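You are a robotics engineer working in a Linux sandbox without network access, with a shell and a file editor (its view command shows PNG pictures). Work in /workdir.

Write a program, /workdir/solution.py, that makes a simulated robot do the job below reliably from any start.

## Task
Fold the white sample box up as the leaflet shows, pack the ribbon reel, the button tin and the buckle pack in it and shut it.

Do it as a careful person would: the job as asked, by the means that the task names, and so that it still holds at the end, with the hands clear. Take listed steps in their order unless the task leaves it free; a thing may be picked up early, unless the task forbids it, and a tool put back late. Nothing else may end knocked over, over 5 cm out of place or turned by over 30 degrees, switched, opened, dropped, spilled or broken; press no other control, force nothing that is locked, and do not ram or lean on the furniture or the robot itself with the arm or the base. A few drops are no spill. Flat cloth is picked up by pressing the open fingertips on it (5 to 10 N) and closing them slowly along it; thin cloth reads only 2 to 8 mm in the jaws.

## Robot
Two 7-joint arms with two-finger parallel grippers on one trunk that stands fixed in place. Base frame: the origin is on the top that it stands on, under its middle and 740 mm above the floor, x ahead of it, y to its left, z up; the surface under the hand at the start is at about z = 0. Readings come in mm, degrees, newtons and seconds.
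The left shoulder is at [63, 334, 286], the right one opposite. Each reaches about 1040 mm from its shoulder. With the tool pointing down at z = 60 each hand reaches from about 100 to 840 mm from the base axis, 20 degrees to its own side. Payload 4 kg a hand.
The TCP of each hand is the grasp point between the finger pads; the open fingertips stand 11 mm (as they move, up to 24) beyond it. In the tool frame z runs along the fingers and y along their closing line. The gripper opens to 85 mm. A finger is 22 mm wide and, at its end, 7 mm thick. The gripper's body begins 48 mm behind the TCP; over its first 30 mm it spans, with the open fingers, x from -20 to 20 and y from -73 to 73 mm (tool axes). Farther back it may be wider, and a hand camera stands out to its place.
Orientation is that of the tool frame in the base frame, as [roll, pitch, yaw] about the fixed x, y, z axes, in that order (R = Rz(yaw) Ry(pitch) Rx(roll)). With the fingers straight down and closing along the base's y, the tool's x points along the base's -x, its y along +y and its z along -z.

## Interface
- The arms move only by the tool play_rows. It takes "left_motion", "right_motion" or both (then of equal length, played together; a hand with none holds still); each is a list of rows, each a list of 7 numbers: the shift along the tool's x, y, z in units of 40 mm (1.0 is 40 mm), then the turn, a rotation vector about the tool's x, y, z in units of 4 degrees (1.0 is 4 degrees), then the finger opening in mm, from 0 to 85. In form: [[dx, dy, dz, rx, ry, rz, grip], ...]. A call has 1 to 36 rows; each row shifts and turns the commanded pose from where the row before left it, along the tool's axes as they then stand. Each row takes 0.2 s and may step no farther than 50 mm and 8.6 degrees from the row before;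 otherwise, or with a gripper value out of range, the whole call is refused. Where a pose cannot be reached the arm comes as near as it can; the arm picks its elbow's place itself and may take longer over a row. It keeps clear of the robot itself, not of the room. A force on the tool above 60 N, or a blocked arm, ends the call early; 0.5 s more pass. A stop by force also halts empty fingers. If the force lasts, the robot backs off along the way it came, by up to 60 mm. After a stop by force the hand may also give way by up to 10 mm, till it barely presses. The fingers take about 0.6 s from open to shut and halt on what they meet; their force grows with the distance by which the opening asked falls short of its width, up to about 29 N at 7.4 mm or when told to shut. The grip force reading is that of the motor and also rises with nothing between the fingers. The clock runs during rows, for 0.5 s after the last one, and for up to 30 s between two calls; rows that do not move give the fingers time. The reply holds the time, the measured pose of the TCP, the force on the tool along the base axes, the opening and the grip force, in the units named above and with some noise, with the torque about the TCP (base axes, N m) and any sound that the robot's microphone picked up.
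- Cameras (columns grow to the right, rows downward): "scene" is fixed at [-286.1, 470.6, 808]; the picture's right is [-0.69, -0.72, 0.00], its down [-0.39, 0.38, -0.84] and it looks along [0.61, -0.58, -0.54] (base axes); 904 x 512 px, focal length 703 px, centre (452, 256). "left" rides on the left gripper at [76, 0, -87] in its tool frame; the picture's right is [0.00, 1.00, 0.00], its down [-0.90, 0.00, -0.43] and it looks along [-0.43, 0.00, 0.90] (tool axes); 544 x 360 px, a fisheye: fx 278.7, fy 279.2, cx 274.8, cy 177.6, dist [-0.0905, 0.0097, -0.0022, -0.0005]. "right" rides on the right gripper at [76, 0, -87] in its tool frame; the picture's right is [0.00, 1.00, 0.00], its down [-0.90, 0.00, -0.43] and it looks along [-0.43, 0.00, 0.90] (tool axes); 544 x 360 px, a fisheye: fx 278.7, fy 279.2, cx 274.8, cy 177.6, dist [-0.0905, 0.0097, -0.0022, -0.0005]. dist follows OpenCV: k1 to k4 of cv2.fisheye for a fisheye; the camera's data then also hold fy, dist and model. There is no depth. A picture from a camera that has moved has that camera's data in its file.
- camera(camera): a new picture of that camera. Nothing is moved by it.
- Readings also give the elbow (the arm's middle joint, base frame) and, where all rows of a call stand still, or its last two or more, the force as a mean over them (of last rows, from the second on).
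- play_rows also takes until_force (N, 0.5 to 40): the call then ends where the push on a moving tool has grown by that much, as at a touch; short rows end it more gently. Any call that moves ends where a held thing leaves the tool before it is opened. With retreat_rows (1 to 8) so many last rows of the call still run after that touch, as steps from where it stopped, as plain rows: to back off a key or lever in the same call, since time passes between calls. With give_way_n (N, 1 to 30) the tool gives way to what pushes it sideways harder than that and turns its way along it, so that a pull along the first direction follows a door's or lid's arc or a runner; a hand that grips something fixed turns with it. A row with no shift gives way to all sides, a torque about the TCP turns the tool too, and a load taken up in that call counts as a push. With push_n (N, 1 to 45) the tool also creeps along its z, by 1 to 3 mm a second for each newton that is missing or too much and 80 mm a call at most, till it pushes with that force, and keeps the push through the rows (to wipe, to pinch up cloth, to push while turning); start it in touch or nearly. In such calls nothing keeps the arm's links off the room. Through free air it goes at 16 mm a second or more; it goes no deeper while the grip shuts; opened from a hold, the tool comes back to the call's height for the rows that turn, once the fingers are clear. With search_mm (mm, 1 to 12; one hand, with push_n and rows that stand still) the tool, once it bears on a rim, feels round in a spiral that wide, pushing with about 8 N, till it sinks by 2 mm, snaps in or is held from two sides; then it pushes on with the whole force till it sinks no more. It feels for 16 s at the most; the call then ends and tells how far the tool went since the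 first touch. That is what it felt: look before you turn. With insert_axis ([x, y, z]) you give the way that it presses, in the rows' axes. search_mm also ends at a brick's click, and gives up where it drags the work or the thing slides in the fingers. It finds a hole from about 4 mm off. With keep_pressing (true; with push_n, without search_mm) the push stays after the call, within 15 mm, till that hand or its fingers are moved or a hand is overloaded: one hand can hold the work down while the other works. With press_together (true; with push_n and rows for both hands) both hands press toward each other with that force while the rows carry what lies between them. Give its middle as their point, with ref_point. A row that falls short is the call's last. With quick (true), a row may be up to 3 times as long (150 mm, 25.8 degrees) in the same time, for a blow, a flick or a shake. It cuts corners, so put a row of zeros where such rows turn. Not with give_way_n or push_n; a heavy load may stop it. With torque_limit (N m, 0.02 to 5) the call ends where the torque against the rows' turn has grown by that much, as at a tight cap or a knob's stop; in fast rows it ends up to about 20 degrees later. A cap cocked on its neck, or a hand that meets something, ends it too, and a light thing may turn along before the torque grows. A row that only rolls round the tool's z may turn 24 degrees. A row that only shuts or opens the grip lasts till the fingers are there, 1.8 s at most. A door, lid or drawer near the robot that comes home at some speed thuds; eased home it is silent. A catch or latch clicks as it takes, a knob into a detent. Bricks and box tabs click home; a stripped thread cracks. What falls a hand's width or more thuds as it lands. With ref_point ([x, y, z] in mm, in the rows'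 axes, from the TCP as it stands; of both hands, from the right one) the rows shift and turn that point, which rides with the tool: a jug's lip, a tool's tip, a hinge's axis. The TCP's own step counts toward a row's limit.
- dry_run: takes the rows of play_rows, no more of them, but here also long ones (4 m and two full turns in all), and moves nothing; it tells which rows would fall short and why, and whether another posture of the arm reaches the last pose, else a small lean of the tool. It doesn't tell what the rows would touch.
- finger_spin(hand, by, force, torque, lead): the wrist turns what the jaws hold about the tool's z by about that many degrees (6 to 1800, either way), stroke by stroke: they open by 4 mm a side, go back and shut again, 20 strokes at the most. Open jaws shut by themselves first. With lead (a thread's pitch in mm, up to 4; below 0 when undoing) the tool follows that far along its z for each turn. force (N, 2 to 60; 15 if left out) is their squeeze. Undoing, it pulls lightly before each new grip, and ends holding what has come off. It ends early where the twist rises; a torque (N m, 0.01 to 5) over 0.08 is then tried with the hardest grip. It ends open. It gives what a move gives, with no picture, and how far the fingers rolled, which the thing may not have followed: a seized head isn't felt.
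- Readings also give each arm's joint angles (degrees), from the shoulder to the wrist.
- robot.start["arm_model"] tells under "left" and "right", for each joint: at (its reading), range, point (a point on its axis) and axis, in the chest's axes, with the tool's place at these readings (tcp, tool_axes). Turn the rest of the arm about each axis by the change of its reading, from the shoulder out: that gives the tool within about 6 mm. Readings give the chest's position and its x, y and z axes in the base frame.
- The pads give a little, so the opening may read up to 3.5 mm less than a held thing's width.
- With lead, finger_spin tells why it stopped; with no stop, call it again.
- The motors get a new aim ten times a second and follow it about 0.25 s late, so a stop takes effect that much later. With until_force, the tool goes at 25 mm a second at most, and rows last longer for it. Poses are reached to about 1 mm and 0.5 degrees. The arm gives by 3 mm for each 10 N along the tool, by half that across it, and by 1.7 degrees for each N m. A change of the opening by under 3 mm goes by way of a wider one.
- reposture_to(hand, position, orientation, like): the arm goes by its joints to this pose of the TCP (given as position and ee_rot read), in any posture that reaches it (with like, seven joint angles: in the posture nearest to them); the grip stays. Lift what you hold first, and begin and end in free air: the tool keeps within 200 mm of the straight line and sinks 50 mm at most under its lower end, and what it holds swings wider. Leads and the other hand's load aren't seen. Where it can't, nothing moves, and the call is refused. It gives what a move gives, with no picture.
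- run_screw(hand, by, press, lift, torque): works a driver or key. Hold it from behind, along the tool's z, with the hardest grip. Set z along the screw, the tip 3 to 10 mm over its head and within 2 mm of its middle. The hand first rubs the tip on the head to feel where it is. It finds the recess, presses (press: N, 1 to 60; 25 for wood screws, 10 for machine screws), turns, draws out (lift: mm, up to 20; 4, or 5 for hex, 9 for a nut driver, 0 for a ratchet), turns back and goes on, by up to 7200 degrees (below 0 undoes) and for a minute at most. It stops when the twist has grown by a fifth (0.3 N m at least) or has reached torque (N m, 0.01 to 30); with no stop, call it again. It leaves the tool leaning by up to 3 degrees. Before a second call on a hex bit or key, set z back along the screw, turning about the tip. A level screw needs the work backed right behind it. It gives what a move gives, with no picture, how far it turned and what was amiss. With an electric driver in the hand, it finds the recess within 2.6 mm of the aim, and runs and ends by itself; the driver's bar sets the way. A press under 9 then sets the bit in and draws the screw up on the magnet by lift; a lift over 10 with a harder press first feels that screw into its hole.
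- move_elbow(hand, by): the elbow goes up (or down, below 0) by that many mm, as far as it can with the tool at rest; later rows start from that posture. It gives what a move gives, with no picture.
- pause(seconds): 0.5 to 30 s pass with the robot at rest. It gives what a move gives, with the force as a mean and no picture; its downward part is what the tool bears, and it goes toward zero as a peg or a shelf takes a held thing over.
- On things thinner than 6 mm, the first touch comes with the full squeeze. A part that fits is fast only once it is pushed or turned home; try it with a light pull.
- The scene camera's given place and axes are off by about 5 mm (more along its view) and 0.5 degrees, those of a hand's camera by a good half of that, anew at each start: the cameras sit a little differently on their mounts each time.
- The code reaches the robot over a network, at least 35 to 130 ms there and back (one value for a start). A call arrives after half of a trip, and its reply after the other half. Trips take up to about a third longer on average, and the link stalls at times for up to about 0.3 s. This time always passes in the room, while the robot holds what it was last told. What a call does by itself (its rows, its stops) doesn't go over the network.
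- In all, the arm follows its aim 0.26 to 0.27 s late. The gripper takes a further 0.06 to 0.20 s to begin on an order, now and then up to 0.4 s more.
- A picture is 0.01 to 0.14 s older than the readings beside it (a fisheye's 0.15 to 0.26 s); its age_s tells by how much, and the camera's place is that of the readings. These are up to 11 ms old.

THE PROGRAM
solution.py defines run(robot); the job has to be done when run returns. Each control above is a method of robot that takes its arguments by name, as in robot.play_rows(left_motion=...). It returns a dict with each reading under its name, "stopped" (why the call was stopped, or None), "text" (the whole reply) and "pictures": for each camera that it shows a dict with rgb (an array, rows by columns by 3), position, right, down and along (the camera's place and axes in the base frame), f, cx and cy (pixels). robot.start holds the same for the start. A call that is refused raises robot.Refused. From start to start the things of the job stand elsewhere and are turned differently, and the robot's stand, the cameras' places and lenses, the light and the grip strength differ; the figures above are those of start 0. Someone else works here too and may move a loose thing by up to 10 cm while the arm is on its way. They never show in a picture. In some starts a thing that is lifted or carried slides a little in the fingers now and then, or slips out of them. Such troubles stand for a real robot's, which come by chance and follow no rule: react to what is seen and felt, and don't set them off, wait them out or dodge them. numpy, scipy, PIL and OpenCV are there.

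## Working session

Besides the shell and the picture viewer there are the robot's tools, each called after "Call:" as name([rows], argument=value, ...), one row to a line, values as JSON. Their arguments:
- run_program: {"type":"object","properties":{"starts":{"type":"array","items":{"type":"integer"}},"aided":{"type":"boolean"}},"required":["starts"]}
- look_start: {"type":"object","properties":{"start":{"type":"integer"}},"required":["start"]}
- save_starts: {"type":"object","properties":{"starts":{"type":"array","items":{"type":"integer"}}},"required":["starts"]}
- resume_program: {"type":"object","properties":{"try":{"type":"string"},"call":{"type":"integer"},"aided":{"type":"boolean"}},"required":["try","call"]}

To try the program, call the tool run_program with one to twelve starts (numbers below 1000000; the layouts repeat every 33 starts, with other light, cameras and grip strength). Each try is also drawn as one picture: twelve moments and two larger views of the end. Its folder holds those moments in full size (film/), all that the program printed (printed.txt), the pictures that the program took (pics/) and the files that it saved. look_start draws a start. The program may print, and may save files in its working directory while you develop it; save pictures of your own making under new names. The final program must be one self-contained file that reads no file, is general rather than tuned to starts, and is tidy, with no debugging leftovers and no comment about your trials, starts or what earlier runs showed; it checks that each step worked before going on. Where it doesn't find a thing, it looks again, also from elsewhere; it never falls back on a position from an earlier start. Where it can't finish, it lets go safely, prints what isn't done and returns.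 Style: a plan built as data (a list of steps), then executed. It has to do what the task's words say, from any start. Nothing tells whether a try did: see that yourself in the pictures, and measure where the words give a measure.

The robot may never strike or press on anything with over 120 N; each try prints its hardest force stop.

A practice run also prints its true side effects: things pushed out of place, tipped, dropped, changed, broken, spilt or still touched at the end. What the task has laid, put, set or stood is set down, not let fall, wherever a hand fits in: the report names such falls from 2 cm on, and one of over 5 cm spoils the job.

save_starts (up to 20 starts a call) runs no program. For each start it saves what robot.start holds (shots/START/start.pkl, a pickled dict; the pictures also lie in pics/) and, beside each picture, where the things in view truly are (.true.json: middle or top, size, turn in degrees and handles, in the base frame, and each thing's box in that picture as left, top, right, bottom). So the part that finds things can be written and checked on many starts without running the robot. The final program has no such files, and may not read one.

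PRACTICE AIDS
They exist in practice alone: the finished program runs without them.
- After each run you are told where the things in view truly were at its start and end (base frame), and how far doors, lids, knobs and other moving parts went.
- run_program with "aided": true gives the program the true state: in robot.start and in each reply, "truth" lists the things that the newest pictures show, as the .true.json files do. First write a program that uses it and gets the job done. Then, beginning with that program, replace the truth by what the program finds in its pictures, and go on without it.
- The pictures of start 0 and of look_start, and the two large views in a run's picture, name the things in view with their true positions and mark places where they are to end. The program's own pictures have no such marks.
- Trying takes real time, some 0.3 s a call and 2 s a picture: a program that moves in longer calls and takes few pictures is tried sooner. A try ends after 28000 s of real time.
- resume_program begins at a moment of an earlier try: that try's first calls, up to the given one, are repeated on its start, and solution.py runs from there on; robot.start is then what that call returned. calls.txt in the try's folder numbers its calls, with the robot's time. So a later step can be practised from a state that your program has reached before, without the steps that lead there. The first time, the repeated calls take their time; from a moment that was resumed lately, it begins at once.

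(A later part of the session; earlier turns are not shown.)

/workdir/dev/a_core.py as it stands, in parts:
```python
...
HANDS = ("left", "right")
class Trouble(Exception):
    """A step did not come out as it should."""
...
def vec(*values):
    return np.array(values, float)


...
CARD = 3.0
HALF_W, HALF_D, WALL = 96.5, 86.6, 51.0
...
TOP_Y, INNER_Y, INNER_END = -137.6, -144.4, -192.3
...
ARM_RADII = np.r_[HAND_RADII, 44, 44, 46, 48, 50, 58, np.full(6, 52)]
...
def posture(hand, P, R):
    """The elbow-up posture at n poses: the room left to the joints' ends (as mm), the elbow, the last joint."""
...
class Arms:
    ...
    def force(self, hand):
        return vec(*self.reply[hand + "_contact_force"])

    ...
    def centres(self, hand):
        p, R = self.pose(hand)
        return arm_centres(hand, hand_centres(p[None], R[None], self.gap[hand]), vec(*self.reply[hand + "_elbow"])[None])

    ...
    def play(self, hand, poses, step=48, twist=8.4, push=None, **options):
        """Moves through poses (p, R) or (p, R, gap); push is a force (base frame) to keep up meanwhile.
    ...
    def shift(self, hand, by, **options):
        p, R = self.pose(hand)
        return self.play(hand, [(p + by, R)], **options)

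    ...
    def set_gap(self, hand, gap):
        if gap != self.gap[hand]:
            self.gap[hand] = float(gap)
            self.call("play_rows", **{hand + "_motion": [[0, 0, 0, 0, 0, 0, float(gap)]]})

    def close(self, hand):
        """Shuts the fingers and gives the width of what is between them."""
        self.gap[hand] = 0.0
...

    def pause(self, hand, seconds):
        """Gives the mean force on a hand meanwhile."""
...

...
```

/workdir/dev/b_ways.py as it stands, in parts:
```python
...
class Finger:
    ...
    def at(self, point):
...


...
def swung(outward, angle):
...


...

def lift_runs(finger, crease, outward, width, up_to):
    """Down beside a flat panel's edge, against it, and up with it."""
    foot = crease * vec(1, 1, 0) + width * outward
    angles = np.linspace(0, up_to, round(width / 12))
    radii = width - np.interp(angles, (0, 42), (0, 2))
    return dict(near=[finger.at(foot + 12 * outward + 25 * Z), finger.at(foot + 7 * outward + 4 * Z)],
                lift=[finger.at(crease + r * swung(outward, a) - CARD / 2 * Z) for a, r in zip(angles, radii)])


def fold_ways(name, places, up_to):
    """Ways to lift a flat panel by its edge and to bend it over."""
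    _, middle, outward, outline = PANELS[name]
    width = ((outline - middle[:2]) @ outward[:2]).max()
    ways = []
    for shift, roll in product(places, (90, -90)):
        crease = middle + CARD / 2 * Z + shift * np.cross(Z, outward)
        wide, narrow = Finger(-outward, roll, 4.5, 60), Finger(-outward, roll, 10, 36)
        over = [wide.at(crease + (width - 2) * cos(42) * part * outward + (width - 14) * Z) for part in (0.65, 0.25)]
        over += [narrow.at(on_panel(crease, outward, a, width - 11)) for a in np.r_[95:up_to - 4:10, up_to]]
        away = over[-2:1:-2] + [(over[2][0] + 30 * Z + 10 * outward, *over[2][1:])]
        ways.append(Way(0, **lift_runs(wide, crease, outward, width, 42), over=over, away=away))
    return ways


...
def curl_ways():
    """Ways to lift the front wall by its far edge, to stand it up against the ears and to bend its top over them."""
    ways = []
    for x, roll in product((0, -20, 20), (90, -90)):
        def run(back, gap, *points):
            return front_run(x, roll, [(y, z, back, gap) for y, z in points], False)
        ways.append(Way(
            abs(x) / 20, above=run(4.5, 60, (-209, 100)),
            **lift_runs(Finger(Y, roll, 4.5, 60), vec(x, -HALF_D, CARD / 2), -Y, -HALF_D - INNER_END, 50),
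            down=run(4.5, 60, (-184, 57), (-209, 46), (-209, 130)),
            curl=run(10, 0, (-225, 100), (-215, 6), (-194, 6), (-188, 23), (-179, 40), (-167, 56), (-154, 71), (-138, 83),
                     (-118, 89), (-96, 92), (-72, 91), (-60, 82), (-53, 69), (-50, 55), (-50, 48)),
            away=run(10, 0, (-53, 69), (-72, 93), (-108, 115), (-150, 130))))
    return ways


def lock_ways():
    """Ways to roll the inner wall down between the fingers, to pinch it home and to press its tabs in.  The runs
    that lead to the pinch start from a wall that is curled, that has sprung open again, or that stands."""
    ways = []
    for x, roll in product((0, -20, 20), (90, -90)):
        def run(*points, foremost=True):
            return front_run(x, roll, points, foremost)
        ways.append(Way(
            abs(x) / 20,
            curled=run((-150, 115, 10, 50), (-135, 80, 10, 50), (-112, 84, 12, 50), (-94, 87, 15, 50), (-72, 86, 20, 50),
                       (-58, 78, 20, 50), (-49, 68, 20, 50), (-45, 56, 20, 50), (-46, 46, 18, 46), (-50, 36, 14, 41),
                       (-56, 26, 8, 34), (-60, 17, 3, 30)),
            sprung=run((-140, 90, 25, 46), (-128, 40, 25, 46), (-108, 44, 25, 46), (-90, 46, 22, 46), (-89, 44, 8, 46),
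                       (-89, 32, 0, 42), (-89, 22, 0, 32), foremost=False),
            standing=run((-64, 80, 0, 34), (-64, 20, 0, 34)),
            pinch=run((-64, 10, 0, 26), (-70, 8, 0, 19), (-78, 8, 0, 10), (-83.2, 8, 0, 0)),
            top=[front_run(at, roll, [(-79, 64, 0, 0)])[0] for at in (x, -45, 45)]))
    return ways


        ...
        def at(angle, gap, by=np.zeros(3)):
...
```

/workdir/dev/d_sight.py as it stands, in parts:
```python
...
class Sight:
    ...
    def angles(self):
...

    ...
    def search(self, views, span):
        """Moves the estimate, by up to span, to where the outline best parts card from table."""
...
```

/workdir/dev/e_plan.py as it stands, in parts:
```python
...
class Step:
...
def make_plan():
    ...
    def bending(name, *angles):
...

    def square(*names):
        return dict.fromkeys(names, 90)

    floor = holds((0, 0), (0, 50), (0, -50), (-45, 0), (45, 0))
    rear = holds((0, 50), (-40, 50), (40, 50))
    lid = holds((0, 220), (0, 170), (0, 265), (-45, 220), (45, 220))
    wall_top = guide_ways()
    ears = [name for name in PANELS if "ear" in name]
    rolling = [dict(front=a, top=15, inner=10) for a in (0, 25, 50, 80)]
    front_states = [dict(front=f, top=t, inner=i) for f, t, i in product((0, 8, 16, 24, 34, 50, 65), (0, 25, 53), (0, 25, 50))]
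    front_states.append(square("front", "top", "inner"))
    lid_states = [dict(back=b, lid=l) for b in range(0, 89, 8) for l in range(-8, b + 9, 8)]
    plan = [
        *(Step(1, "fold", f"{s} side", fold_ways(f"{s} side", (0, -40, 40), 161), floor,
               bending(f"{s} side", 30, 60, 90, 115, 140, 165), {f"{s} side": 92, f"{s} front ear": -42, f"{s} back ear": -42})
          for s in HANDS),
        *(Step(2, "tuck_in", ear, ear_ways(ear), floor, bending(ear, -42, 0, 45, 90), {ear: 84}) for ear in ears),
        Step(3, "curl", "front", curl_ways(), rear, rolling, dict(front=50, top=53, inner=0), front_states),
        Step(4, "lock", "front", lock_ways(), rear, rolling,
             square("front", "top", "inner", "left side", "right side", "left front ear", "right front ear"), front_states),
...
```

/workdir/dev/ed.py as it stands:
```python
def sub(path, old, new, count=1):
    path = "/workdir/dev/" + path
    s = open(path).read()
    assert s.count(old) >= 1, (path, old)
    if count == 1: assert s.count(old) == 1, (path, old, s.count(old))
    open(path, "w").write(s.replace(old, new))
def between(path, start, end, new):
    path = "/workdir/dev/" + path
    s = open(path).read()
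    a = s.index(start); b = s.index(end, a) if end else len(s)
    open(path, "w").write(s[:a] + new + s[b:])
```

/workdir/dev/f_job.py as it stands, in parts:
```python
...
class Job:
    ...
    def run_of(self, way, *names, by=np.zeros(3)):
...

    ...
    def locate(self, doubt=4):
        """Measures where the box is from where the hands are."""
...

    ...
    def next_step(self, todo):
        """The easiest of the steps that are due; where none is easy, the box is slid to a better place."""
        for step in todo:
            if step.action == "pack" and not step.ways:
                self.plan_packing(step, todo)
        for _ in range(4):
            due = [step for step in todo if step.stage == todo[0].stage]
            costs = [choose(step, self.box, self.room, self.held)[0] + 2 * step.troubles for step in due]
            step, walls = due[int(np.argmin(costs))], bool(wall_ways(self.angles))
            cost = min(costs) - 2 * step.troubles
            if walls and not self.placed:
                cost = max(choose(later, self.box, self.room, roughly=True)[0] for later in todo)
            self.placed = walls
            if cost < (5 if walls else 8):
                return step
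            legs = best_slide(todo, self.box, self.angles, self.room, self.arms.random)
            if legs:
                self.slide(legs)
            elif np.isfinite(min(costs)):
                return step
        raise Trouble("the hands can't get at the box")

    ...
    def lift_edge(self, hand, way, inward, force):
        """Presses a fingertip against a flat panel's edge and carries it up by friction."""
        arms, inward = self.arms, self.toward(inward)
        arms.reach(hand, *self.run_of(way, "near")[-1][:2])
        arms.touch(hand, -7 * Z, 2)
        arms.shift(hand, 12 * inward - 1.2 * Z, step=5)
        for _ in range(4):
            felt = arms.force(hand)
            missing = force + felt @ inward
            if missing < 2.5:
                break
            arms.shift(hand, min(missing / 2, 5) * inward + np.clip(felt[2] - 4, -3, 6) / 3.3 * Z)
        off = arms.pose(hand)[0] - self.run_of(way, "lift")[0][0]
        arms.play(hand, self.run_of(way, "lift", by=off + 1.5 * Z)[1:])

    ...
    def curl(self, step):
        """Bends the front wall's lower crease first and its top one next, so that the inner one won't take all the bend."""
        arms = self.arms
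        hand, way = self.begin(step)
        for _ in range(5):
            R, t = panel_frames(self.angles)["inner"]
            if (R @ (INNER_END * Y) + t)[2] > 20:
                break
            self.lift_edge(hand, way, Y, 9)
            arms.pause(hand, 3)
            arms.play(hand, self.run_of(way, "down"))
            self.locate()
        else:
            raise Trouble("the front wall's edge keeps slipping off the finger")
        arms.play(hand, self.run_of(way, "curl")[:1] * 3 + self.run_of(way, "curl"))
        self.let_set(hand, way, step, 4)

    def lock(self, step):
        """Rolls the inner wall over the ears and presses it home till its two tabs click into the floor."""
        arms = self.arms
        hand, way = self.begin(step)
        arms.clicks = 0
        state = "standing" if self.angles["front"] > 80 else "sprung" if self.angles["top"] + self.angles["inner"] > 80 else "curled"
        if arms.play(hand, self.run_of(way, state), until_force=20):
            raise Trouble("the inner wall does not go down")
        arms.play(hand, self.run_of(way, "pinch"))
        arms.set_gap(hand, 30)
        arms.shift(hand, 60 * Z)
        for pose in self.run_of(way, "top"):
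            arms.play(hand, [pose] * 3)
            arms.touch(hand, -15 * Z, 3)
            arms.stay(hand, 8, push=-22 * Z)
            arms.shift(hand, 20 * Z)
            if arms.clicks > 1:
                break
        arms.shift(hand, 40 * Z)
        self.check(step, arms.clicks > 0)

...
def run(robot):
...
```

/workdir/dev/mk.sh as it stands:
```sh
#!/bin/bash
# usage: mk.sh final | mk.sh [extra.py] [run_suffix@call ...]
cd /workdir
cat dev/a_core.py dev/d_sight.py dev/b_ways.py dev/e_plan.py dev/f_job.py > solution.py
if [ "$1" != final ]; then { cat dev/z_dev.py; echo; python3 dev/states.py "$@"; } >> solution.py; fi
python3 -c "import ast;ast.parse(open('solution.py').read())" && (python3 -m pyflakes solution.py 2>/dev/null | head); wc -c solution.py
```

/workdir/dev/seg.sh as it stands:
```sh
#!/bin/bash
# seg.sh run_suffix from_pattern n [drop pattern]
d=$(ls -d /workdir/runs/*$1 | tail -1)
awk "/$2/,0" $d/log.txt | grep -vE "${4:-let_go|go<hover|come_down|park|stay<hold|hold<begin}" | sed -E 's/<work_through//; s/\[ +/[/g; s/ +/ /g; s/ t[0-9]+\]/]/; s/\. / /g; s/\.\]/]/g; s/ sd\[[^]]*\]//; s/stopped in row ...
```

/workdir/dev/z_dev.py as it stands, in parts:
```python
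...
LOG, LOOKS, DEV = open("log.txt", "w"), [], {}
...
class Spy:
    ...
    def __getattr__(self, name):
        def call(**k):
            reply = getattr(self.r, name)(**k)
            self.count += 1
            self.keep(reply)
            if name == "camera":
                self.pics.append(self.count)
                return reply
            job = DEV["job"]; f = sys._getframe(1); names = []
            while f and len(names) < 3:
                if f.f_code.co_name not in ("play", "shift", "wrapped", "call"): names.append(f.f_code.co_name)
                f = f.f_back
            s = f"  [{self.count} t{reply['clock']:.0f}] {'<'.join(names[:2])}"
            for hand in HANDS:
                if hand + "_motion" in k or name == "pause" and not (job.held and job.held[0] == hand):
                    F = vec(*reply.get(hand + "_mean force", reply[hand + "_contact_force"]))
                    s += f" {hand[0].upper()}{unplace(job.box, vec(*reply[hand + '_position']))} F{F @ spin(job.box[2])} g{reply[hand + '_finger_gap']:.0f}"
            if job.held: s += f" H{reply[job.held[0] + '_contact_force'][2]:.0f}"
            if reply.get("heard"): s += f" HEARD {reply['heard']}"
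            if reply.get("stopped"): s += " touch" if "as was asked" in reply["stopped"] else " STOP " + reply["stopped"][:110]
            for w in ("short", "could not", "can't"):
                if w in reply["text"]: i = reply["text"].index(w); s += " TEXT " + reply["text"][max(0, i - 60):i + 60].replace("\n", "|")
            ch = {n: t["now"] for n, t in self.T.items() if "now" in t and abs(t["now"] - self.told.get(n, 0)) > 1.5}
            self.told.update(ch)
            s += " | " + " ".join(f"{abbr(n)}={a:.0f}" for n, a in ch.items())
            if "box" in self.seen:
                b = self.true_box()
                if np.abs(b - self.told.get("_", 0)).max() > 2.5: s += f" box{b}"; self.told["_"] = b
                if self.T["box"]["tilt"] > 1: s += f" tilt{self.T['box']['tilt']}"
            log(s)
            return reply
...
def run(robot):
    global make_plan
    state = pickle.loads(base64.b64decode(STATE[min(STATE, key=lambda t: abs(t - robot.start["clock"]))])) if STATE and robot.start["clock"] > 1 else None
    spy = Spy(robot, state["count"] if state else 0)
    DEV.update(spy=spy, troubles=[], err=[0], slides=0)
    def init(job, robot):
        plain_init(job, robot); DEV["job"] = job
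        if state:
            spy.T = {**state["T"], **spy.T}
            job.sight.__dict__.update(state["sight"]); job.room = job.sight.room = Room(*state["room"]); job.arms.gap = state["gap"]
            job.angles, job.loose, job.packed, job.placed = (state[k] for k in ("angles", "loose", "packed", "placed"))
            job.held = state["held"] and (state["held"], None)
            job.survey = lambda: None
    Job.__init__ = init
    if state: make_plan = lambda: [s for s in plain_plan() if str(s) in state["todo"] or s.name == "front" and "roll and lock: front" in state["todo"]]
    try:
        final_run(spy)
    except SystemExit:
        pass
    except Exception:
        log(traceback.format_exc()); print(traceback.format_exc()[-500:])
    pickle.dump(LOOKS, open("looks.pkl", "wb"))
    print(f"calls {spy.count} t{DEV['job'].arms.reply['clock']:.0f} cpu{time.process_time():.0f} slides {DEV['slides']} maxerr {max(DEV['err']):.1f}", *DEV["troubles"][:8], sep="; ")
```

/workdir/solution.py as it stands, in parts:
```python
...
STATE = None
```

```bash
cd /workdir/dev; python3 - <<'EOF'
from ed import *
between("b_ways.py", "def lift_runs(", "def fold_ways(", '''def lift_runs(finger, crease, outward, width, arc):
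    """Down beside a flat panel's edge, against it, and up with it; arc lists angles and how far to press in at each."""
    foot = crease * vec(1, 1, 0) + width * outward
    return dict(near=[finger.at(foot + 12 * outward + 25 * Z), finger.at(foot + 7 * outward + 4 * Z)],
                lift=[finger.at(crease + (width - by) * swung(outward, a) - CARD / 2 * Z) for a, by in [(0, 0), *arc]])


''')
sub("b_ways.py", "lift_runs(wide, crease, outward, width, 42)", "lift_runs(wide, crease, outward, width, [(14, 0.7), (28, 1.3), (42, 2)])")
sub("b_ways.py", "-HALF_D - INNER_END, 50),", "-HALF_D - INNER_END,\n                        [(6, 0.6), (12, 1.2), (19, 1.9), (25, 2.5), (31, 3), (37, 3.5), (44, 2), (50, 0)]),")
sub("b_ways.py", '''pinch=run((-64, 10, 0, 26), (-70, 8, 0, 19), (-78, 8, 0, 10), (-83.2, 8, 0, 0)),''', '''pinch=run((-62.5, 14, 0, 27), (-69, 15, 0, 20), (-77, 17, 0, 11), (-83.2, 18, 0, 0), (-83.2, 18, 0, 0)),''')
sub("e_plan.py", '''    front_states = [dict(front=f, top=t, inner=i) for f, t, i in product((0, 8, 16, 24, 34, 50, 65), (0, 25, 53), (0, 25, 50))]
    front_states.append(square("front", "top", "inner"))
''', '''    front_states = bending("front", 0, 8, 16, 24, 32, 41, 50, 60) + [square("front", "top", "inner")]
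''')
sub("f_job.py", "if missing < 2.5:", "if missing < 2.5 and felt[2] > 1.5:")
sub("f_job.py", "for _ in range(4):\n            felt = arms.force(hand)", "for _ in range(5):\n            felt = arms.force(hand)")
between("f_job.py", "        for _ in range(5):\n            R, t = panel_frames", '''        arms.play(hand, self.run_of(way, "curl")[:1]''', '''        for force in (14, 9, 15, 9):
            if self.angles.get("front", 0) < 12:
                self.lift_edge(hand, way, Y, force)
                self.angles["front"] = 17 * (np.linalg.norm(arms.pause(hand, 3)) > 1)
                arms.play(hand, self.run_of(way, "down"))
                self.locate()
        if self.angles["front"] < 12:
            raise Trouble("the front wall's edge keeps slipping off the finger")
''')
between("f_job.py", "        arms.clicks = 0\n", "        for pose in self.run_of(way, \"top\"):", '''        arms.clicks = 0
        state = "standing" if self.angles["front"] > 80 else "sprung" if self.angles["inner"] else "curled"
        stopped = arms.play(hand, self.run_of(way, state), until_force=15)
        self.angles["inner"] = 0 if stopped and state == "sprung" else 35
        if stopped or arms.play(hand, self.run_of(way, "pinch"), until_force=20) or arms.reply[hand + "_finger_gap"] > 13:
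            raise Trouble("the inner wall does not go down")
        arms.set_gap(hand, 30)
        arms.shift(hand, 50 * Z)
''')
EOF
cat > /workdir/dev/u_wings.py <<'EOF'
DEV["until"] = lambda job, todo: todo[0].stage > 4 or len(DEV["troubles"]) > 2
EOF
cd /workdir; dev/mk.sh dev/u_wings.py 059_start33@157 059_start35@240 059_start36@177 059_start42@165; ls runs/059_start3[356] runs/059_start42 | grep -E "state0(157|240|177|165)"
```

```text
662650 solution.py
state0157.pkl
state0240.pkl
state0177.pkl
state0165.pkl
```

Call:
resume_program(try="059_start35", call=240, aided=true)

```text
start 35: the program ran to its end; ended at 519 s after 133 calls; force stops 0; side effects: trim box is still touched; picture: runs/060_start35/film.png
truly, at the start (base frame, mm): white sample box middle [184.0, 99.0, 2.0], turned -10.0 degrees; ribbon reel middle [252.0, -173.0, 19.0], turned 81.0 degrees; white sample box inside top [184.0, 101.0, 3.0], turned -10.0 degrees; button tin middle [168.0, -160.0, 18.0], turned 81.0 degrees; buckle pack middle [72.0, -145.0, 18.0], turned 81.0 degrees; white sample box right side middle [305.0, 78.0, 2.0], turned to 0.0 degrees (shut 90.0, open 0.0); white sample box right back ear middle [324.0, 189.0, 2.0], turned to 0.0 degrees (shut 90.0, open 0.0); white sample box right front ear middle [285.0, -32.0, 2.0], turned to -0.0 degrees (shut 90.0, open 0.0); white sample box right lid wing middle [333.0, 299.0, 2.0], turned to 0.0 degrees (shut 90.0, open 0.0); white sample box back wall middle [203.0, 210.0, 2.0], turned to -0.0 degrees (shut 90.0, open 0.0); white sample box front wall middle [165.0, -11.0, 2.0], turned to -0.0 degrees (shut 90.0, open 0.0); white sample box wall top middle [160.0, -40.0, 2.0], turned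 to -0.0 degrees (shut 90.0, open 0.0)
truly, at the end (base frame, mm): white sample box middle [263.0, 476.0, 1.0], turned -170.0 degrees; ribbon reel middle [252.0, -173.0, 19.0], turned 81.0 degrees; white sample box inside top [263.0, 475.0, 3.0], turned -170.0 degrees; button tin middle [168.0, -160.0, 18.0], turned 81.0 degrees; buckle pack middle [72.0, -145.0, 18.0], turned 81.0 degrees; white sample box back wall middle [281.0, 365.0, 2.0], turned to 0.4 degrees (shut 90.0, open 0.0); white sample box left back ear middle [344.0, 403.0, 27.0], turned to 84.1 degrees (shut 90.0, open 0.0); white sample box right back ear middle [210.0, 376.0, 27.0], turned to 76.1 degrees (shut 90.0, open 0.0); white sample box wall top middle [249.0, 558.0, 52.0], turned to 92.8 degrees (shut 90.0, open 0.0); white sample box inner wall middle [249.0, 555.0, 27.0], turned to 86.4 degrees (shut 90.0, open 0.0); white sample box front wall middle [248.0, 562.0, 27.0], turned to 89.5 degrees (shut 90.0, open 0.0); white sample box right side middle [167.0, 460.0, 27.0], turned to 89.5 degrees (shut 90.0, open 0.0); white sample box left side middle [358.0, 492.0, 27.0], turned to 90.0 degrees (shut 90.0, open 0.0); white sample box lid middle [299.0, 260.0, 2.0], turned to -0.4 degrees (shut 90.0, open 0.0); white sample box right lid wing middle [190.0, 238.0, 2.0], turned to 0.0 degrees (shut 90.0, open 0.0); white sample box left lid wing middle [410.0, 275.0, 2.0], turned to 0.1 degrees (shut 90.0, open 0.0)
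truly, parts that move: white sample box right side turns from 90 (shut) to 0 (open) degrees: 0 at the start, 0 to 160 on the way, 89.5 at the end; white sample box right back ear turns from 90 (shut) to 0 (open) degrees: 0 at the start, -75.4 to 146.5 on the way, 76.1 at the end; white sample box right front ear turns from 90 (shut) to 0 (open) degrees: -0 at the start, -75.4 to 136.4 on the way, 89.6 at the end; white sample box right lid wing turns from 90 (shut) to 0 (open) degrees: 0 at the start, 0 to 0 on the way, 0 at the end; white sample box back wall turns from 90 (shut) to 0 (open) degrees: -0 at the start, -0.1 to 0.8 on the way, 0.4 at the end; white sample box front wall turns from 90 (shut) to 0 (open) degrees: -0 at the start, -0 to 90.6 on the way, 89.5 at the end; white sample box wall top turns from 90 (shut) to 0 (open) degrees: -0 at the start, -0 to 95.3 on the way, 92.8 at the end; white sample box left side turns from 90 (shut) to 0 (open) degrees: 0 at the start, 0 to 160.4 on the way, 90 at the end
calls 373 t518 cpu19 slides 1 maxerr 2.0; 311:frontl:the inner wall does not go down; 336:frontl:the inner wall does not go down
```

Call:
resume_program(try="059_start42", call=165, aided=true)

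```text
start 42: the program ran to its end; ended at 310 s after 51 calls; force stops 0; side effects: none; picture: runs/061_start42/film.png
truly, at the start (base frame, mm): white sample box middle [162.0, -148.0, 2.0], turned -165.0 degrees; ribbon reel middle [256.0, 178.0, 19.0], turned 105.0 degrees; white sample box inside top [163.0, -149.0, 3.0], turned -165.0 degrees; button tin middle [174.0, 156.0, 18.0], turned 105.0 degrees; buckle pack middle [79.0, 131.0, 18.0], turned 105.0 degrees; sample box leaflet middle [522.0, -162.0, 133.0], turned -110.0 degrees; white sample box left back ear middle [310.0, -223.0, 2.0], turned to 0.0 degrees (shut 90.0, open 0.0); white sample box left side middle [280.0, -115.0, 2.0], turned to 0.0 degrees (shut 90.0, open 0.0); teal t-shirt middle [528.0, 304.0, 36.0]; sample basket middle [520.0, 300.0, 30.0], turned -90.0 degrees; white sample box left lid wing middle [329.0, -332.0, 2.0], turned to 0.0 degrees (shut 90.0, open 0.0); white sample box left front ear middle [250.0, -7.0, 2.0], turned to -0.0 degrees (shut 90.0, open 0.0); white sample box back wall middle [192.0, -256.0, 2.0], turned to -0.0 degrees (shut 90.0, open 0.0); trimmings board middle [164.0, 154.0, 5.0], turned 105.0 degrees; white sample box lid middle [220.0, -359.0, 2.0], turned to 0.0 degrees (shut 90.0, open 0.0); white sample box front wall middle [132.0, -39.0, 2.0], turned to -0.0 degrees (shut 90.0, open 0.0)
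truly, at the end (base frame, mm): white sample box middle [273.0, -480.0, 2.0], turned -176.0 degrees; ribbon reel middle [256.0, 178.0, 19.0], turned 105.0 degrees; white sample box inside top [273.0, -482.0, 3.0], turned -176.0 degrees; button tin middle [174.0, 156.0, 18.0], turned 105.0 degrees; buckle pack middle [79.0, 131.0, 18.0], turned 105.0 degrees; sample box leaflet middle [522.0, -162.0, 133.0], turned -110.0 degrees; white sample box inner wall middle [261.0, -311.0, 2.0], turned to -0.0 degrees (shut 90.0, open 0.0); trimmings board middle [164.0, 154.0, 5.0], turned 105.0 degrees; white sample box wall top middle [263.0, -340.0, 2.0], turned to -0.0 degrees (shut 90.0, open 0.0); white sample box left front ear middle [380.0, -365.0, 25.0], turned to -34.3 degrees (shut 90.0, open 0.0); white sample box front wall middle [265.0, -368.0, 2.0], turned to 0.2 degrees (shut 90.0, open 0.0)
truly, parts that move: white sample box left back ear turns from 90 (shut) to 0 (open) degrees: 0 at the start, -78.8 to 158.4 on the way, 92.4 at the end; white sample box left side turns from 90 (shut) to 0 (open) degrees: 0 at the start, 0 to 161.3 on the way, 84.4 at the end; white sample box left lid wing turns from 90 (shut) to 0 (open) degrees: 0 at the start, 0 to 0.1 on the way, 0.1 at the end; white sample box left front ear turns from 90 (shut) to 0 (open) degrees: -0 at the start, -78.9 to -0 on the way, -34.3 at the end; white sample box back wall turns from 90 (shut) to 0 (open) degrees: -0 at the start, -0.4 to 0.1 on the way, -0 at the end; white sample box lid turns from 90 (shut) to 0 (open) degrees: 0 at the start, -0.1 to 0.1 on the way, 0 at the end; white sample box front wall turns from 90 (shut) to 0 (open) degrees: -0 at the start, -0 to 0.4 on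 the way, 0.2 at the end; white sample box wall top turns from 90 (shut) to 0 (open) degrees: -0 at the start, -0 to -0 on the way, -0 at the end
calls 208 t309 cpu17 slides 0 maxerr 431.8; 164:frontc:the box is not to be seen as it should b; 180:frontc:the box is not to be seen as it should b; 196:frontc:the box is not to be seen as it should b
```

```bash
cd /workdir; D="let_go|go<hover|come_down|park|stay<hold|hold<begin|reach<|touch<lift|fit@|likeliest \{\}"; W=150 dev/seg.sh 060_start35 "== curl" 70 "$D"; head -5 runs/061_start42/log.txt | cut -c1-150; sed -n '163,167p' runs/059_start42/calls.txt | cut -c1-60; sed -n '163,167p' runs/061_start42/calls.txt | cut -c1-60; grep -n "== " runs/059_start42/log.txt | cut -c1-100 | head -12;  grep -n "== " runs/061_start42/log.txt | cut -c1-100
```

```text
== curl: front at call 240, box [261.7 334.3 179.1]
 [257] begin<curl L[-20.6 -178.8 119.8] F[-0.3 -0.3 0 ] g60 H37 | 
 [262] lift_edge<curl L[-20 -162.5 20.9] F[-1.3 -6.5 0.5] g62 H36 | 
 [263] lift_edge<curl L[-20 -161.8 20.7] F[-0.8 -11 0.1] g63 H36 | 
 [264] lift_edge<curl L[-19.9 -160.8 20.5] F[-1.5 -12.6 1.9] g64 H37 | 
 [265] lift_edge<curl L[-19.6 -120.2 102.2] F[-0.9 -2.2 0.8] g61 H36 | rs=85 rbe=81 rfe=80 front=37 top=20 inner=11
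 [266] pause<curl L[-19.5 -120 102.4] F[-1.5 -2.7 0.6] g61 H37 | 
 [267] curl L[-17.2 -179.4 151.6] F[0.1 0.7 0.1] g60 H37 | rfe=77 front=16 top=7 inner=1
 [271] curl L[-22.3 -55 70.6] F[-1.4 -1.3 6.7] g0 H36 | rs=90 rfe=94 front=91 top=93 ls=90 lfe=94 inner=13
 [272] pause<let_set L[-22.2 -54.7 70.1] F[-1 -1 4.8] g0 H37 | top=95 inner=10
 [273] let_set<curl L[-19.7 -154.5 151.2] F[-0.1 -0.2 0.5] g0 H36 | rfe=87 front=50 top=53 lfe=89 inner=1
 favours 0.94
== slide left [-96.5 0 52 ] [259.2 332.9 179.5]->[259.2 472.9 189.5] (8)
 likeliest {'front': 60} true {'front': 49}
 [287] slide<next_step L[-96 0.4 51.6] F[0.3 0.6 0.2] g30 | 
 [288] close<slide L[-96.5 0.9 51.7] F[0.2 -0.1 0.1] g3 | 
 [289] slide<next_step L[-95.9 -160.2 53 ] F[-0.4 -0.5 -0.3] g3 | box[260 473 -171]
 [290] set_gap<slide L[-96.9 -0 53.2] F[0.1 -0.3 -0.2] g30 | 
 [291] slide<next_step L[-96.2 1 112.9] F[0.3 -0.7 -0.2] g30 | 
 likeliest {'front': 50} true {'front': 49}
== lock: front at call 294, box [261 473.4 189.6]
 [309] begin<lock L[1.4 -177.2 130 ] F[-0.3 0.1 -0.3] g50 H36 | 
 [310] lock L[0.1 -77.8 41.1] F[-1.2 1.9 1.9] g31 H35 | rfe=90 front=88 top=91 inner=61
 [311] lock L[0.7 -82.1 40.3] F[0.2 4.7 -0.3] g16 H36 | top=77 inner=93
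!! lock: Trouble the inner wall does not go down
 [312] set_gap<release L[0.6 -81.8 40.8] F[-0.2 0.7 1 ] g37 H37 | top=74 inner=79
 [313] release L[-1.3 -82.5 111.3] F[-0.3 -0.5 -0.1] g37 H38 | rfe=87 front=51 top=54 inner=47
== lock: front at call 320, box [261.6 473 189.5]
 [334] begin<lock L[2 -177.6 129.4] F[0.5 -0.3 -0.6] g50 H37 | 
 [335] lock L[-2.5 -73.3 47.8] F[-0.8 -1.8 2.5] g32 H37 | rfe=90 front=89 top=77 inner=65
 [336] lock L[0.7 -82.4 40.4] F[-1.2 1.5 -3.9] g14 H36 | top=73 inner=100
!! lock: Trouble the inner wall does not go down
 [337] set_gap<release L[0.7 -82.7 40.8] F[-0.2 -0.1 -0.4] g34 H36 | inner=102
 [338] release L[0.2 -83.3 112.4] F[0.4 -0.5 -0.6] g34 H38 | rfe=87 front=51 top=54 inner=55
== lock: front at call 345, box [262.7 471.5 189.4]
 [361] begin<lock L[0.5 -177.6 130.2] F[0 -0.9 0.2] g50 H35 | 
 [362] lock L[-1.2 -73 47.3] F[-0.8 -0.9 1.9] g33 H37 | rfe=90 front=89 top=72 inner=70
 [363] lock L[1 -83.4 40.6] F[1.6 1.1 -0.2] g12 H36 | top=70 inner=106
 [364] set_gap<lock L[0.7 -83.8 41 ] F[0.4 -0.5 -0.3] g30 H35 | top=77 inner=102
 [365] lock L[0.7 -84.3 91.9] F[1.2 -0 0.9] g30 H37 | 
 [366] lock L[-0.6 -77.9 87.6] F[-0.2 -0 -0.1] g0 H37 | 
 [367] touch<lock L[-1 -77.2 78.7] F[0.5 0.2 0.2] g0 H37 HEARD click, click touch | top=81 inner=98
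 [368] stay<lock L[-1.4 -76.4 73.8] F[2.4 4.2 17.7] g0 H36 | top=93 inner=86
 [369] lock L[-0.2 -77.7 86.3] F[-0.3 0.1 0 ] g0 H37 | 
 [370] lock L[-0.1 -77.2 126.5] F[0.7 0.3 0.2] g0 H37 | 
 favours 0.83
== curl: front at call 157, box [440.5 -83.5  59.9]
  [158 t251] let_go<hold R[-464.4 -162.4  125.5] F[-0.2 -0.   0.3] g0 | lfe=-34 ls=84 rbe=82 lbe=92 rs=4 box[ 273. -487. -176.]
  [159 t252] let_go<hold R[-465.  -165.   132.4] F[0.5 0.1 0.2] g0 | 
  [160 t260] go<hover L[-85.2  50.5  88.1] F[-0.4  0.6 -0.2] g0 | rbe=0 box[ 273. -480. -176.]
  [161 t262] go<hover L[-46.9  61.5 128. ] F[ 0.3 -0.1  1. ] g0 | 
163 250.2 s camera
164 250.3 s camera
165 250.5 s camera
166 252.0 s play_rows
167 252.8 s play_rows
163 246.1 s camera
164 246.3 s camera
165 246.4 s camera
166 250.9 s play_rows
167 251.7 s play_rows
13:== fold: left side at call 15, box [ 160.  -145.9  195.3]
39:== slide left [-96.5 -55.1  49.8] [ 160.2 -145.2  195.3]->[ 220.2 -505.2  195.3] (19)
54:== fold: right side at call 63, box [ 220.  -507.7  195.3]
78:== tuck in: right back ear at call 91, box [ 223.9 -512.9  196.2]
87:== tuck in: left back ear at call 102, box [ 224.4 -512.2  196.3]
96:== slide right [96.5 45.  52. ] [ 223.5 -513.9  196.7]->[ 263.5 -473.9  376.7] (39)
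112:== tuck in: left front ear at call 132, box [ 257.3 -473.5  376.5]
130:== tuck in: right front ear at call 154, box [ 261.2 -477.4  376.9]
139:== curl: front at call 165, box [ 260.6 -478.1  376.7]
200:== lock: front at call 231, box [ 259.2 -476.7  376.7]
233:== lock: front at call 266, box [ 264.9 -467.8  380.6]
263:== lock: front at call 294, box [ 265.6 -470.1  380.6]
1:== curl: front at call 157, box [440.5 -83.5  59.9]
28:== curl: front at call 176, box [440.5 -83.5  59.9]
52:== curl: front at call 192, box [440.5 -83.5  59.9]
```

```bash
cd /workdir/dev; python3 - <<'EOF'
from ed import *
sub("b_ways.py", "(-83.2, 18, 0, 0), (-83.2, 18, 0, 0)),", "(-83.2, 18, 0, 0)),")
sub("f_job.py", '''until_force=20) or arms.reply[hand + "_finger_gap"] > 13:''', '''until_force=20) or arms.close(hand) > 14:''')
sub("z_dev.py", '''            ch = {n:''', '''            if "would meet" in reply["text"]:
                keep, job.arms.reply = job.arms.reply, reply
                a, b = (job.arms.centres(h)[0] for h in HANDS); job.arms.reply = keep
                G = cdist(a, b) - ARM_RADII - ARM_RADII[:, None]; s += f" BALLS {G.min():.0f} {np.unravel_index(G.argmin(), G.shape)}".replace("np.int64", "")
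                s += " elbow off " + str([round(np.linalg.norm(posture(h, *(x[None] for x in (vec(*reply[h + '_position']), Rotation.from_euler('xyz', reply[h + '_ee_rot'], degrees=True).as_matrix())))[1][0] - reply[h + '_elbow'])) for h in HANDS])
            ch = {n:''')
sub("z_dev.py", '''for w in ("short", "could not", "can't"):
                if w in reply["text"]: i = reply["text"].index(w); s += " TEXT " + reply["text"][max(0, i - 60):i + 60].replace("\\n", "|")''', '''m = re.search(r"\\(row[^)]*short[^)]*\\)", reply["text"]) or re.search(r".{0,50}(short|could not|can't).{0,50}", reply["text"])
            if m: s += " TEXT " + m[0][:90]; DEV["short"] = DEV.get("short", 0) + 1''')
sub("z_dev.py", '''STATE[min(STATE, key=lambda t: abs(t - robot.start["clock"]))]''', '''STATE[min(STATE, key=lambda t: abs(t - robot.start["clock"] * 1.01))]''')
sub("z_dev.py", '''maxerr {max(DEV['err']):.1f}"''', '''maxerr {max(DEV['err']):.1f} short {DEV.get('short', 0)}"''')
EOF
cd /workdir; dev/mk.sh
```

```text
100263 solution.py
```

Call:
run_program(starts=[33,36,35,42], aided=true)

```text
start 33: the program ran to its end; ended at 729 s after 511 calls; force stops 0; side effects: none; picture: runs/062_start33/film.png
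truly, at the start (base frame, mm): white sample box middle [462.0, -267.0, 2.0], turned 12.0 degrees; ribbon reel middle [793.0, -621.0, 19.0], turned 44.0 degrees; white sample box inside top [461.0, -265.0, 3.0], turned 12.0 degrees; button tin middle [735.0, -559.0, 18.0], turned 44.0 degrees; buckle pack middle [667.0, -488.0, 18.0], turned 44.0 degrees; sample box leaflet middle [281.0, -534.0, 133.0], turned 152.0 degrees; white sample box left front ear middle [366.0, -402.0, 2.0], turned to -0.0 degrees (shut 90.0, open 0.0); white sample box left side middle [342.0, -292.0, 2.0], turned to 0.0 degrees (shut 90.0, open 0.0); white sample box right lid wing middle [525.0, -26.0, 2.0], turned to 0.0 degrees (shut 90.0, open 0.0); white sample box wall top middle [491.0, -405.0, 2.0], turned to -0.0 degrees (shut 90.0, open 0.0); white sample box inner wall middle [497.0, -433.0, 2.0], turned to -0.0 degrees (shut 90.0, open 0.0); white sample box front wall middle [485.0, -377.0, 2.0], turned to -0.0 degrees (shut 90.0, open 0.0); white sample box right back ear middle [558.0, -132.0, 2.0], turned to 0.0 degrees (shut 90.0, open 0.0); white sample box lid middle [416.0, -52.0, 2.0], turned to -0.0 degrees (shut 90.0, open 0.0); white sample box lid flap middle [395.0, 48.0, 2.0], turned to 0.0 degrees (shut 90.0, open 0.0); white sample box back wall middle [438.0, -157.0, 2.0], turned to -0.0 degrees (shut 90.0, open 0.0)
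truly, at the end (base frame, mm): white sample box middle [459.0, -111.0, 2.0], turned 61.0 degrees; white sample box lid middle [453.0, -107.0, 50.0], turned to 94.3 degrees (shut 90.0, open 0.0); white sample box wall top middle [532.0, -150.0, 53.0], turned to 90.5 degrees (shut 90.0, open 0.0); white sample box right lid wing middle [498.0, -30.0, 30.0], turned to 98.0 degrees (shut 90.0, open 0.0); white sample box right side middle [505.0, -26.0, 27.0], turned to 89.6 degrees (shut 90.0, open 0.0); white sample box front wall middle [535.0, -152.0, 27.0], turned to 89.4 degrees (shut 90.0, open 0.0); white sample box back wall middle [382.0, -69.0, 27.0], turned to 87.7 degrees (shut 90.0, open 0.0); white sample box inner wall middle [529.0, -149.0, 27.0], turned to 88.7 degrees (shut 90.0, open 0.0); white sample box lid flap middle [525.0, -146.0, 26.0], turned to 85.4 degrees (shut 90.0, open 0.0); white sample box left lid wing middle [412.0, -187.0, 30.0], turned to 98.1 degrees (shut 90.0, open 0.0); white sample box left side middle [413.0, -195.0, 27.0], turned to 89.6 degrees (shut 90.0, open 0.0)
truly, parts that move: white sample box left front ear turns from 90 (shut) to 0 (open) degrees: -0 at the start, -77 to 144 on the way, 89.6 at the end; white sample box left side turns from 90 (shut) to 0 (open) degrees: 0 at the start, 0 to 160.5 on the way, 89.6 at the end; white sample box right lid wing turns from 90 (shut) to 0 (open) degrees: 0 at the start, 0 to 169 on the way, 98 at the end; white sample box wall top turns from 90 (shut) to 0 (open) degrees: -0 at the start, -0 to 97.2 on the way, 90.5 at the end; white sample box inner wall turns from 90 (shut) to 0 (open) degrees: -0 at the start, -1.6 to 109.9 on the way, 88.7 at the end; white sample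 box front wall turns from 90 (shut) to 0 (open) degrees: -0 at the start, -0.1 to 90.2 on the way, 89.4 at the end; white sample box right back ear turns from 90 (shut) to 0 (open) degrees: 0 at the start, -75.5 to 146.3 on the way, 89.4 at the end; white sample box lid turns from 90 (shut) to 0 (open) degrees: -0 at the start, -2.9 to 94.3 on the way, 94.3 at the end
The box is folded, packed and shut.
calls 511 t728 cpu101 slides 1 maxerr 2.9 short 0; 362:rrp:the ribbon reel slipped from the fingers; 374:rrp:the fingers don't get round the ribbon r; 388:rrp:moved; 448:bpp:the buckle pack slipped from the fingers

start 36: the program ran to its end; ended at 495 s after 339 calls; force stops 0; side effects: none; picture: runs/062_start36/film.png
truly, at the start (base frame, mm): white sample box middle [295.0, 423.0, 2.0], turned 140.0 degrees; ribbon reel middle [529.0, 639.0, 19.0], turned -120.0 degrees; white sample box inside top [294.0, 422.0, 3.0], turned 140.0 degrees; button tin middle [602.0, 596.0, 18.0], turned -120.0 degrees; buckle pack middle [687.0, 546.0, 18.0], turned -120.0 degrees; white sample box inner wall middle [404.0, 552.0, 2.0], turned to -0.0 degrees (shut 90.0, open 0.0); white sample box wall top middle [386.0, 531.0, 2.0], turned to -0.0 degrees (shut 90.0, open 0.0); sample box leaflet middle [533.0, 175.0, 133.0], turned -138.0 degrees; white sample box front wall middle [368.0, 509.0, 2.0], turned to -0.0 degrees (shut 90.0, open 0.0); white sample box left front ear middle [461.0, 430.0, 2.0], turned to -0.0 degrees (shut 90.0, open 0.0); trimmings board middle [611.0, 591.0, 5.0], turned -120.0 degrees; white sample box right front ear middle [274.0, 588.0, 2.0], turned to -0.0 degrees (shut 90.0, open 0.0); white sample box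 left lid wing middle [237.0, 181.0, 2.0], turned to 0.0 degrees (shut 90.0, open 0.0); white sample box left side middle [388.0, 344.0, 2.0], turned to 0.0 degrees (shut 90.0, open 0.0); white sample box left back ear middle [316.0, 259.0, 2.0], turned to 0.0 degrees (shut 90.0, open 0.0); white sample box right side middle [202.0, 502.0, 2.0], turned to 0.0 degrees (shut 90.0, open 0.0)
truly, at the end (base frame, mm): white sample box middle [277.0, 291.0, 2.0], turned -29.0 degrees; ribbon reel middle [529.0, 639.0, 19.0], turned -120.0 degrees; white sample box inside top [278.0, 292.0, 3.0], turned -29.0 degrees; button tin middle [602.0, 596.0, 18.0], turned -120.0 degrees; buckle pack middle [687.0, 546.0, 18.0], turned -120.0 degrees; white sample box inner wall middle [230.0, 206.0, 58.0], turned to 49.1 degrees (shut 90.0, open 0.0); white sample box wall top middle [218.0, 186.0, 43.0], turned to 54.0 degrees (shut 90.0, open 0.0); white sample box left back ear middle [260.0, 400.0, 27.0], turned to 81.8 degrees (shut 90.0, open 0.0); white sample box right back ear middle [379.0, 333.0, 27.0], turned to 82.0 degrees (shut 90.0, open 0.0); white sample box right front ear middle [294.0, 184.0, 27.0], turned to 87.2 degrees (shut 90.0, open 0.0); white sample box front wall middle [226.0, 200.0, 21.0], turned to 48.7 degrees (shut 90.0, open 0.0); white sample box back wall middle [332.0, 389.0, 2.0], turned to 0.2 degrees (shut 90.0, open 0.0); white sample box lid middle [384.0, 482.0, 2.0], turned to -0.3 degrees (shut 90.0, open 0.0); white sample box left front ear middle [177.0, 250.0, 27.0], turned to 87.2 degrees (shut 90.0, open 0.0); white sample box left lid wing middle [288.0, 539.0, 2.0], turned to 0.0 degrees (shut 90.0, open 0.0); white sample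 box left side middle [193.0, 338.0, 27.0], turned to 90.1 degrees (shut 90.0, open 0.0)
truly, parts that move: white sample box inner wall turns from 90 (shut) to 0 (open) degrees: -0 at the start, -0 to 94.7 on the way, 49.1 at the end; white sample box wall top turns from 90 (shut) to 0 (open) degrees: -0 at the start, -0 to 98.1 on the way, 54 at the end; white sample box front wall turns from 90 (shut) to 0 (open) degrees: -0 at the start, -0 to 90.5 on the way, 48.7 at the end; white sample box left front ear turns from 90 (shut) to 0 (open) degrees: -0 at the start, -76.1 to 148.1 on the way, 87.2 at the end; white sample box right front ear turns from 90 (shut) to 0 (open) degrees: -0 at the start, -77.8 to 142.6 on the way, 87.2 at the end; white sample box left lid wing turns from 90 (shut) to 0 (open) degrees: 0 at the start, 0 to 0 on the way, 0 at the end; white sample box left side turns from 90 (shut) to 0 (open) degrees: 0 at the start, 0 to 160.2 on the way, 90.1 at the end; white sample box left back ear turns from 90 (shut) to 0 (open) degrees: 0 at the start, -76.1 to 145.2 on the way, 81.8 at the end
Stopped: the inner wall does not go down.  Not done: lock: front, fold: left wing, fold: right wing, fold: flap, swing up: lid, stand up: back, pack: ribbon reel, pack: button tin, pack: buckle pack, shut: lid.
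calls 339 t495 cpu40 slides 2 maxerr 1.5 short 0; 213:frontl:the inner wall does not go down; 237:frontl:the inner wall does not go down; 262:frontl:the inner wall does not go down; 287:frontl:the inner wall does not go down; 311:frontl:the inner wall does not go down; 333:frontl:the inner wall does not go down

start 35: the program ran to its end; ended at 918 s after 686 calls; force stops 0; side effects: none; picture: runs/062_start35/film.png
truly, at the start (base frame, mm): white sample box middle [184.0, 99.0, 2.0], turned -10.0 degrees; ribbon reel middle [252.0, -173.0, 19.0], turned 81.0 degrees; white sample box inside top [184.0, 101.0, 3.0], turned -10.0 degrees; button tin middle [168.0, -160.0, 18.0], turned 81.0 degrees; buckle pack middle [72.0, -145.0, 18.0], turned 81.0 degrees; white sample box right side middle [305.0, 78.0, 2.0], turned to 0.0 degrees (shut 90.0, open 0.0); white sample box right back ear middle [324.0, 189.0, 2.0], turned to 0.0 degrees (shut 90.0, open 0.0); white sample box right front ear middle [285.0, -32.0, 2.0], turned to -0.0 degrees (shut 90.0, open 0.0); white sample box right lid wing middle [333.0, 299.0, 2.0], turned to 0.0 degrees (shut 90.0, open 0.0); white sample box back wall middle [203.0, 210.0, 2.0], turned to -0.0 degrees (shut 90.0, open 0.0); white sample box front wall middle [165.0, -11.0, 2.0], turned to -0.0 degrees (shut 90.0, open 0.0); white sample box wall top middle [160.0, -40.0, 2.0], turned to -0.0 degrees (shut 90.0, open 0.0)
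truly, at the end (base frame, mm): white sample box middle [245.0, 323.0, 2.0], turned 164.0 degrees; white sample box inside top [245.0, 321.0, 3.0], turned 164.0 degrees; white sample box back wall middle [221.0, 239.0, 27.0], turned to 88.3 degrees (shut 90.0, open 0.0); white sample box left lid wing middle [330.0, 294.0, 29.0], turned to 97.7 degrees (shut 90.0, open 0.0); white sample box left side middle [338.0, 296.0, 27.0], turned to 89.6 degrees (shut 90.0, open 0.0); white sample box lid middle [244.0, 317.0, 49.0], turned to 94.1 degrees (shut 90.0, open 0.0); white sample box wall top middle [269.0, 403.0, 53.0], turned to 89.0 degrees (shut 90.0, open 0.0); white sample box front wall middle [270.0, 406.0, 27.0], turned to 89.4 degrees (shut 90.0, open 0.0); white sample box inner wall middle [268.0, 399.0, 28.0], turned to 90.2 degrees (shut 90.0, open 0.0); white sample box lid flap middle [266.0, 395.0, 25.0], turned to 85.8 degrees (shut 90.0, open 0.0); white sample box right side middle [153.0, 350.0, 27.0], turned to 89.6 degrees (shut 90.0, open 0.0)
truly, parts that move: white sample box right side turns from 90 (shut) to 0 (open) degrees: 0 at the start, 0 to 160.4 on the way, 89.6 at the end; white sample box right back ear turns from 90 (shut) to 0 (open) degrees: 0 at the start, -76.5 to 144.5 on the way, 89.5 at the end; white sample box right front ear turns from 90 (shut) to 0 (open) degrees: -0 at the start, -76.6 to 146.7 on the way, 89.6 at the end; white sample box right lid wing turns from 90 (shut) to 0 (open) degrees: 0 at the start, 0 to 170.1 on the way, 98.3 at the end; white sample box back wall turns from 90 (shut) to 0 (open) degrees: -0 at the start, -0.6 to 90.5 on the way, 88.3 at the end; white sample box front wall turns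 from 90 (shut) to 0 (open) degrees: -0 at the start, -0.1 to 90.6 on the way, 89.4 at the end; white sample box wall top turns from 90 (shut) to 0 (open) degrees: -0 at the start, -0 to 97.2 on the way, 89 at the end; white sample box left side turns from 90 (shut) to 0 (open) degrees: 0 at the start, 0 to 160.5 on the way, 89.6 at the end
The box is folded, packed and shut.
calls 686 t918 cpu80 slides 4 maxerr 4.8 short 5; 47:rsf:the right side has not stayed where it s; 319:frontl:the inner wall does not go down; 350:frontl:the inner wall does not go down; 377:frontl:the inner wall does not go down; 499:lwf:the box is not to be seen as it should b

start 42: the program ran to its end; ended at 531 s after 374 calls; force stops 0; side effects: none; picture: runs/062_start42/film.png
truly, at the start (base frame, mm): white sample box middle [162.0, -148.0, 2.0], turned -165.0 degrees; ribbon reel middle [256.0, 178.0, 19.0], turned 105.0 degrees; white sample box inside top [163.0, -149.0, 3.0], turned -165.0 degrees; button tin middle [174.0, 156.0, 18.0], turned 105.0 degrees; buckle pack middle [79.0, 131.0, 18.0], turned 105.0 degrees; sample box leaflet middle [522.0, -162.0, 133.0], turned -110.0 degrees; white sample box left back ear middle [310.0, -223.0, 2.0], turned to 0.0 degrees (shut 90.0, open 0.0); white sample box left side middle [280.0, -115.0, 2.0], turned to 0.0 degrees (shut 90.0, open 0.0); teal t-shirt middle [528.0, 304.0, 36.0]; sample basket middle [520.0, 300.0, 30.0], turned -90.0 degrees; white sample box left lid wing middle [329.0, -332.0, 2.0], turned to 0.0 degrees (shut 90.0, open 0.0); white sample box left front ear middle [250.0, -7.0, 2.0], turned to -0.0 degrees (shut 90.0, open 0.0); white sample box back wall middle [192.0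, -256.0, 2.0], turned to -0.0 degrees (shut 90.0, open 0.0); trimmings board middle [164.0, 154.0, 5.0], turned 105.0 degrees; white sample box lid middle [220.0, -359.0, 2.0], turned to 0.0 degrees (shut 90.0, open 0.0); white sample box front wall middle [132.0, -39.0, 2.0], turned to -0.0 degrees (shut 90.0, open 0.0)
truly, at the end (base frame, mm): white sample box middle [268.0, -491.0, 2.0], turned 17.0 degrees; ribbon reel middle [256.0, 178.0, 19.0], turned 105.0 degrees; white sample box inside top [267.0, -490.0, 3.0], turned 17.0 degrees; button tin middle [174.0, 156.0, 18.0], turned 105.0 degrees; buckle pack middle [79.0, 131.0, 18.0], turned 105.0 degrees; white sample box inner wall middle [298.0, -590.0, 57.0], turned to 48.9 degrees (shut 90.0, open 0.0); white sample box wall top middle [304.0, -610.0, 39.0], turned to 53.3 degrees (shut 90.0, open 0.0); sample box leaflet middle [522.0, -162.0, 133.0], turned -110.0 degrees; white sample box front wall middle [299.0, -592.0, 19.0], turned to 42.2 degrees (shut 90.0, open 0.0); white sample box right front ear middle [357.0, -553.0, 27.0], turned to 86.9 degrees (shut 90.0, open 0.0); white sample box left front ear middle [229.0, -592.0, 27.0], turned to 86.9 degrees (shut 90.0, open 0.0); white sample box right lid wing middle [309.0, -246.0, 2.0], turned to 0.0 degrees (shut 90.0, open 0.0); checked neckerchief middle [542.0, -719.0, 21.0]; white sample box lid flap middle [172.0, -184.0, 2.0], turned to 0.1 degrees (shut 90.0, open 0.0); white sample box right side middle [360.0, -463.0, 27.0], turned to 90.3 degrees (shut 90.0, open 0.0); white sample box lid middle [203.0, -282.0, 2.0], turned to -0.0 degrees (shut 90.0, open 0.0)
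truly, parts that move: white sample box left back ear turns from 90 (shut) to 0 (open) degrees: 0 at the start, -78.8 to 141.1 on the way, 79.2 at the end; white sample box left side turns from 90 (shut) to 0 (open) degrees: 0 at the start, 0 to 161.2 on the way, 90.2 at the end; white sample box left lid wing turns from 90 (shut) to 0 (open) degrees: 0 at the start, 0 to 0.1 on the way, 0.1 at the end; white sample box left front ear turns from 90 (shut) to 0 (open) degrees: -0 at the start, -78.8 to 144.1 on the way, 86.9 at the end; white sample box back wall turns from 90 (shut) to 0 (open) degrees: -0 at the start, -0.8 to 0.7 on the way, 0 at the end; white sample box lid turns from 90 (shut) to 0 (open) degrees: 0 at the start, -0.5 to 0.1 on the way, -0 at the end; white sample box front wall turns from 90 (shut) to 0 (open) degrees: -0 at the start, -0.1 to 90.6 on the way, 42.2 at the end; white sample box wall top turns from 90 (shut) to 0 (open) degrees: -0 at the start, -0 to 97.3 on the way, 53.3 at the end
Stopped: the inner wall does not go down.  Not done: lock: front, fold: left wing, fold: right wing, fold: flap, swing up: lid, stand up: back, pack: ribbon reel, pack: button tin, pack: buckle pack, shut: lid.
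calls 374 t531 cpu38 slides 2 maxerr 7.9 short 0; 227:frontl:the inner wall does not go down; 257:frontl:the inner wall does not go down; 284:frontl:the inner wall does not go down; 312:frontl:the inner wall does not go down; 340:frontl:the inner wall does not go down; 368:frontl:the inner wall does not go down
```

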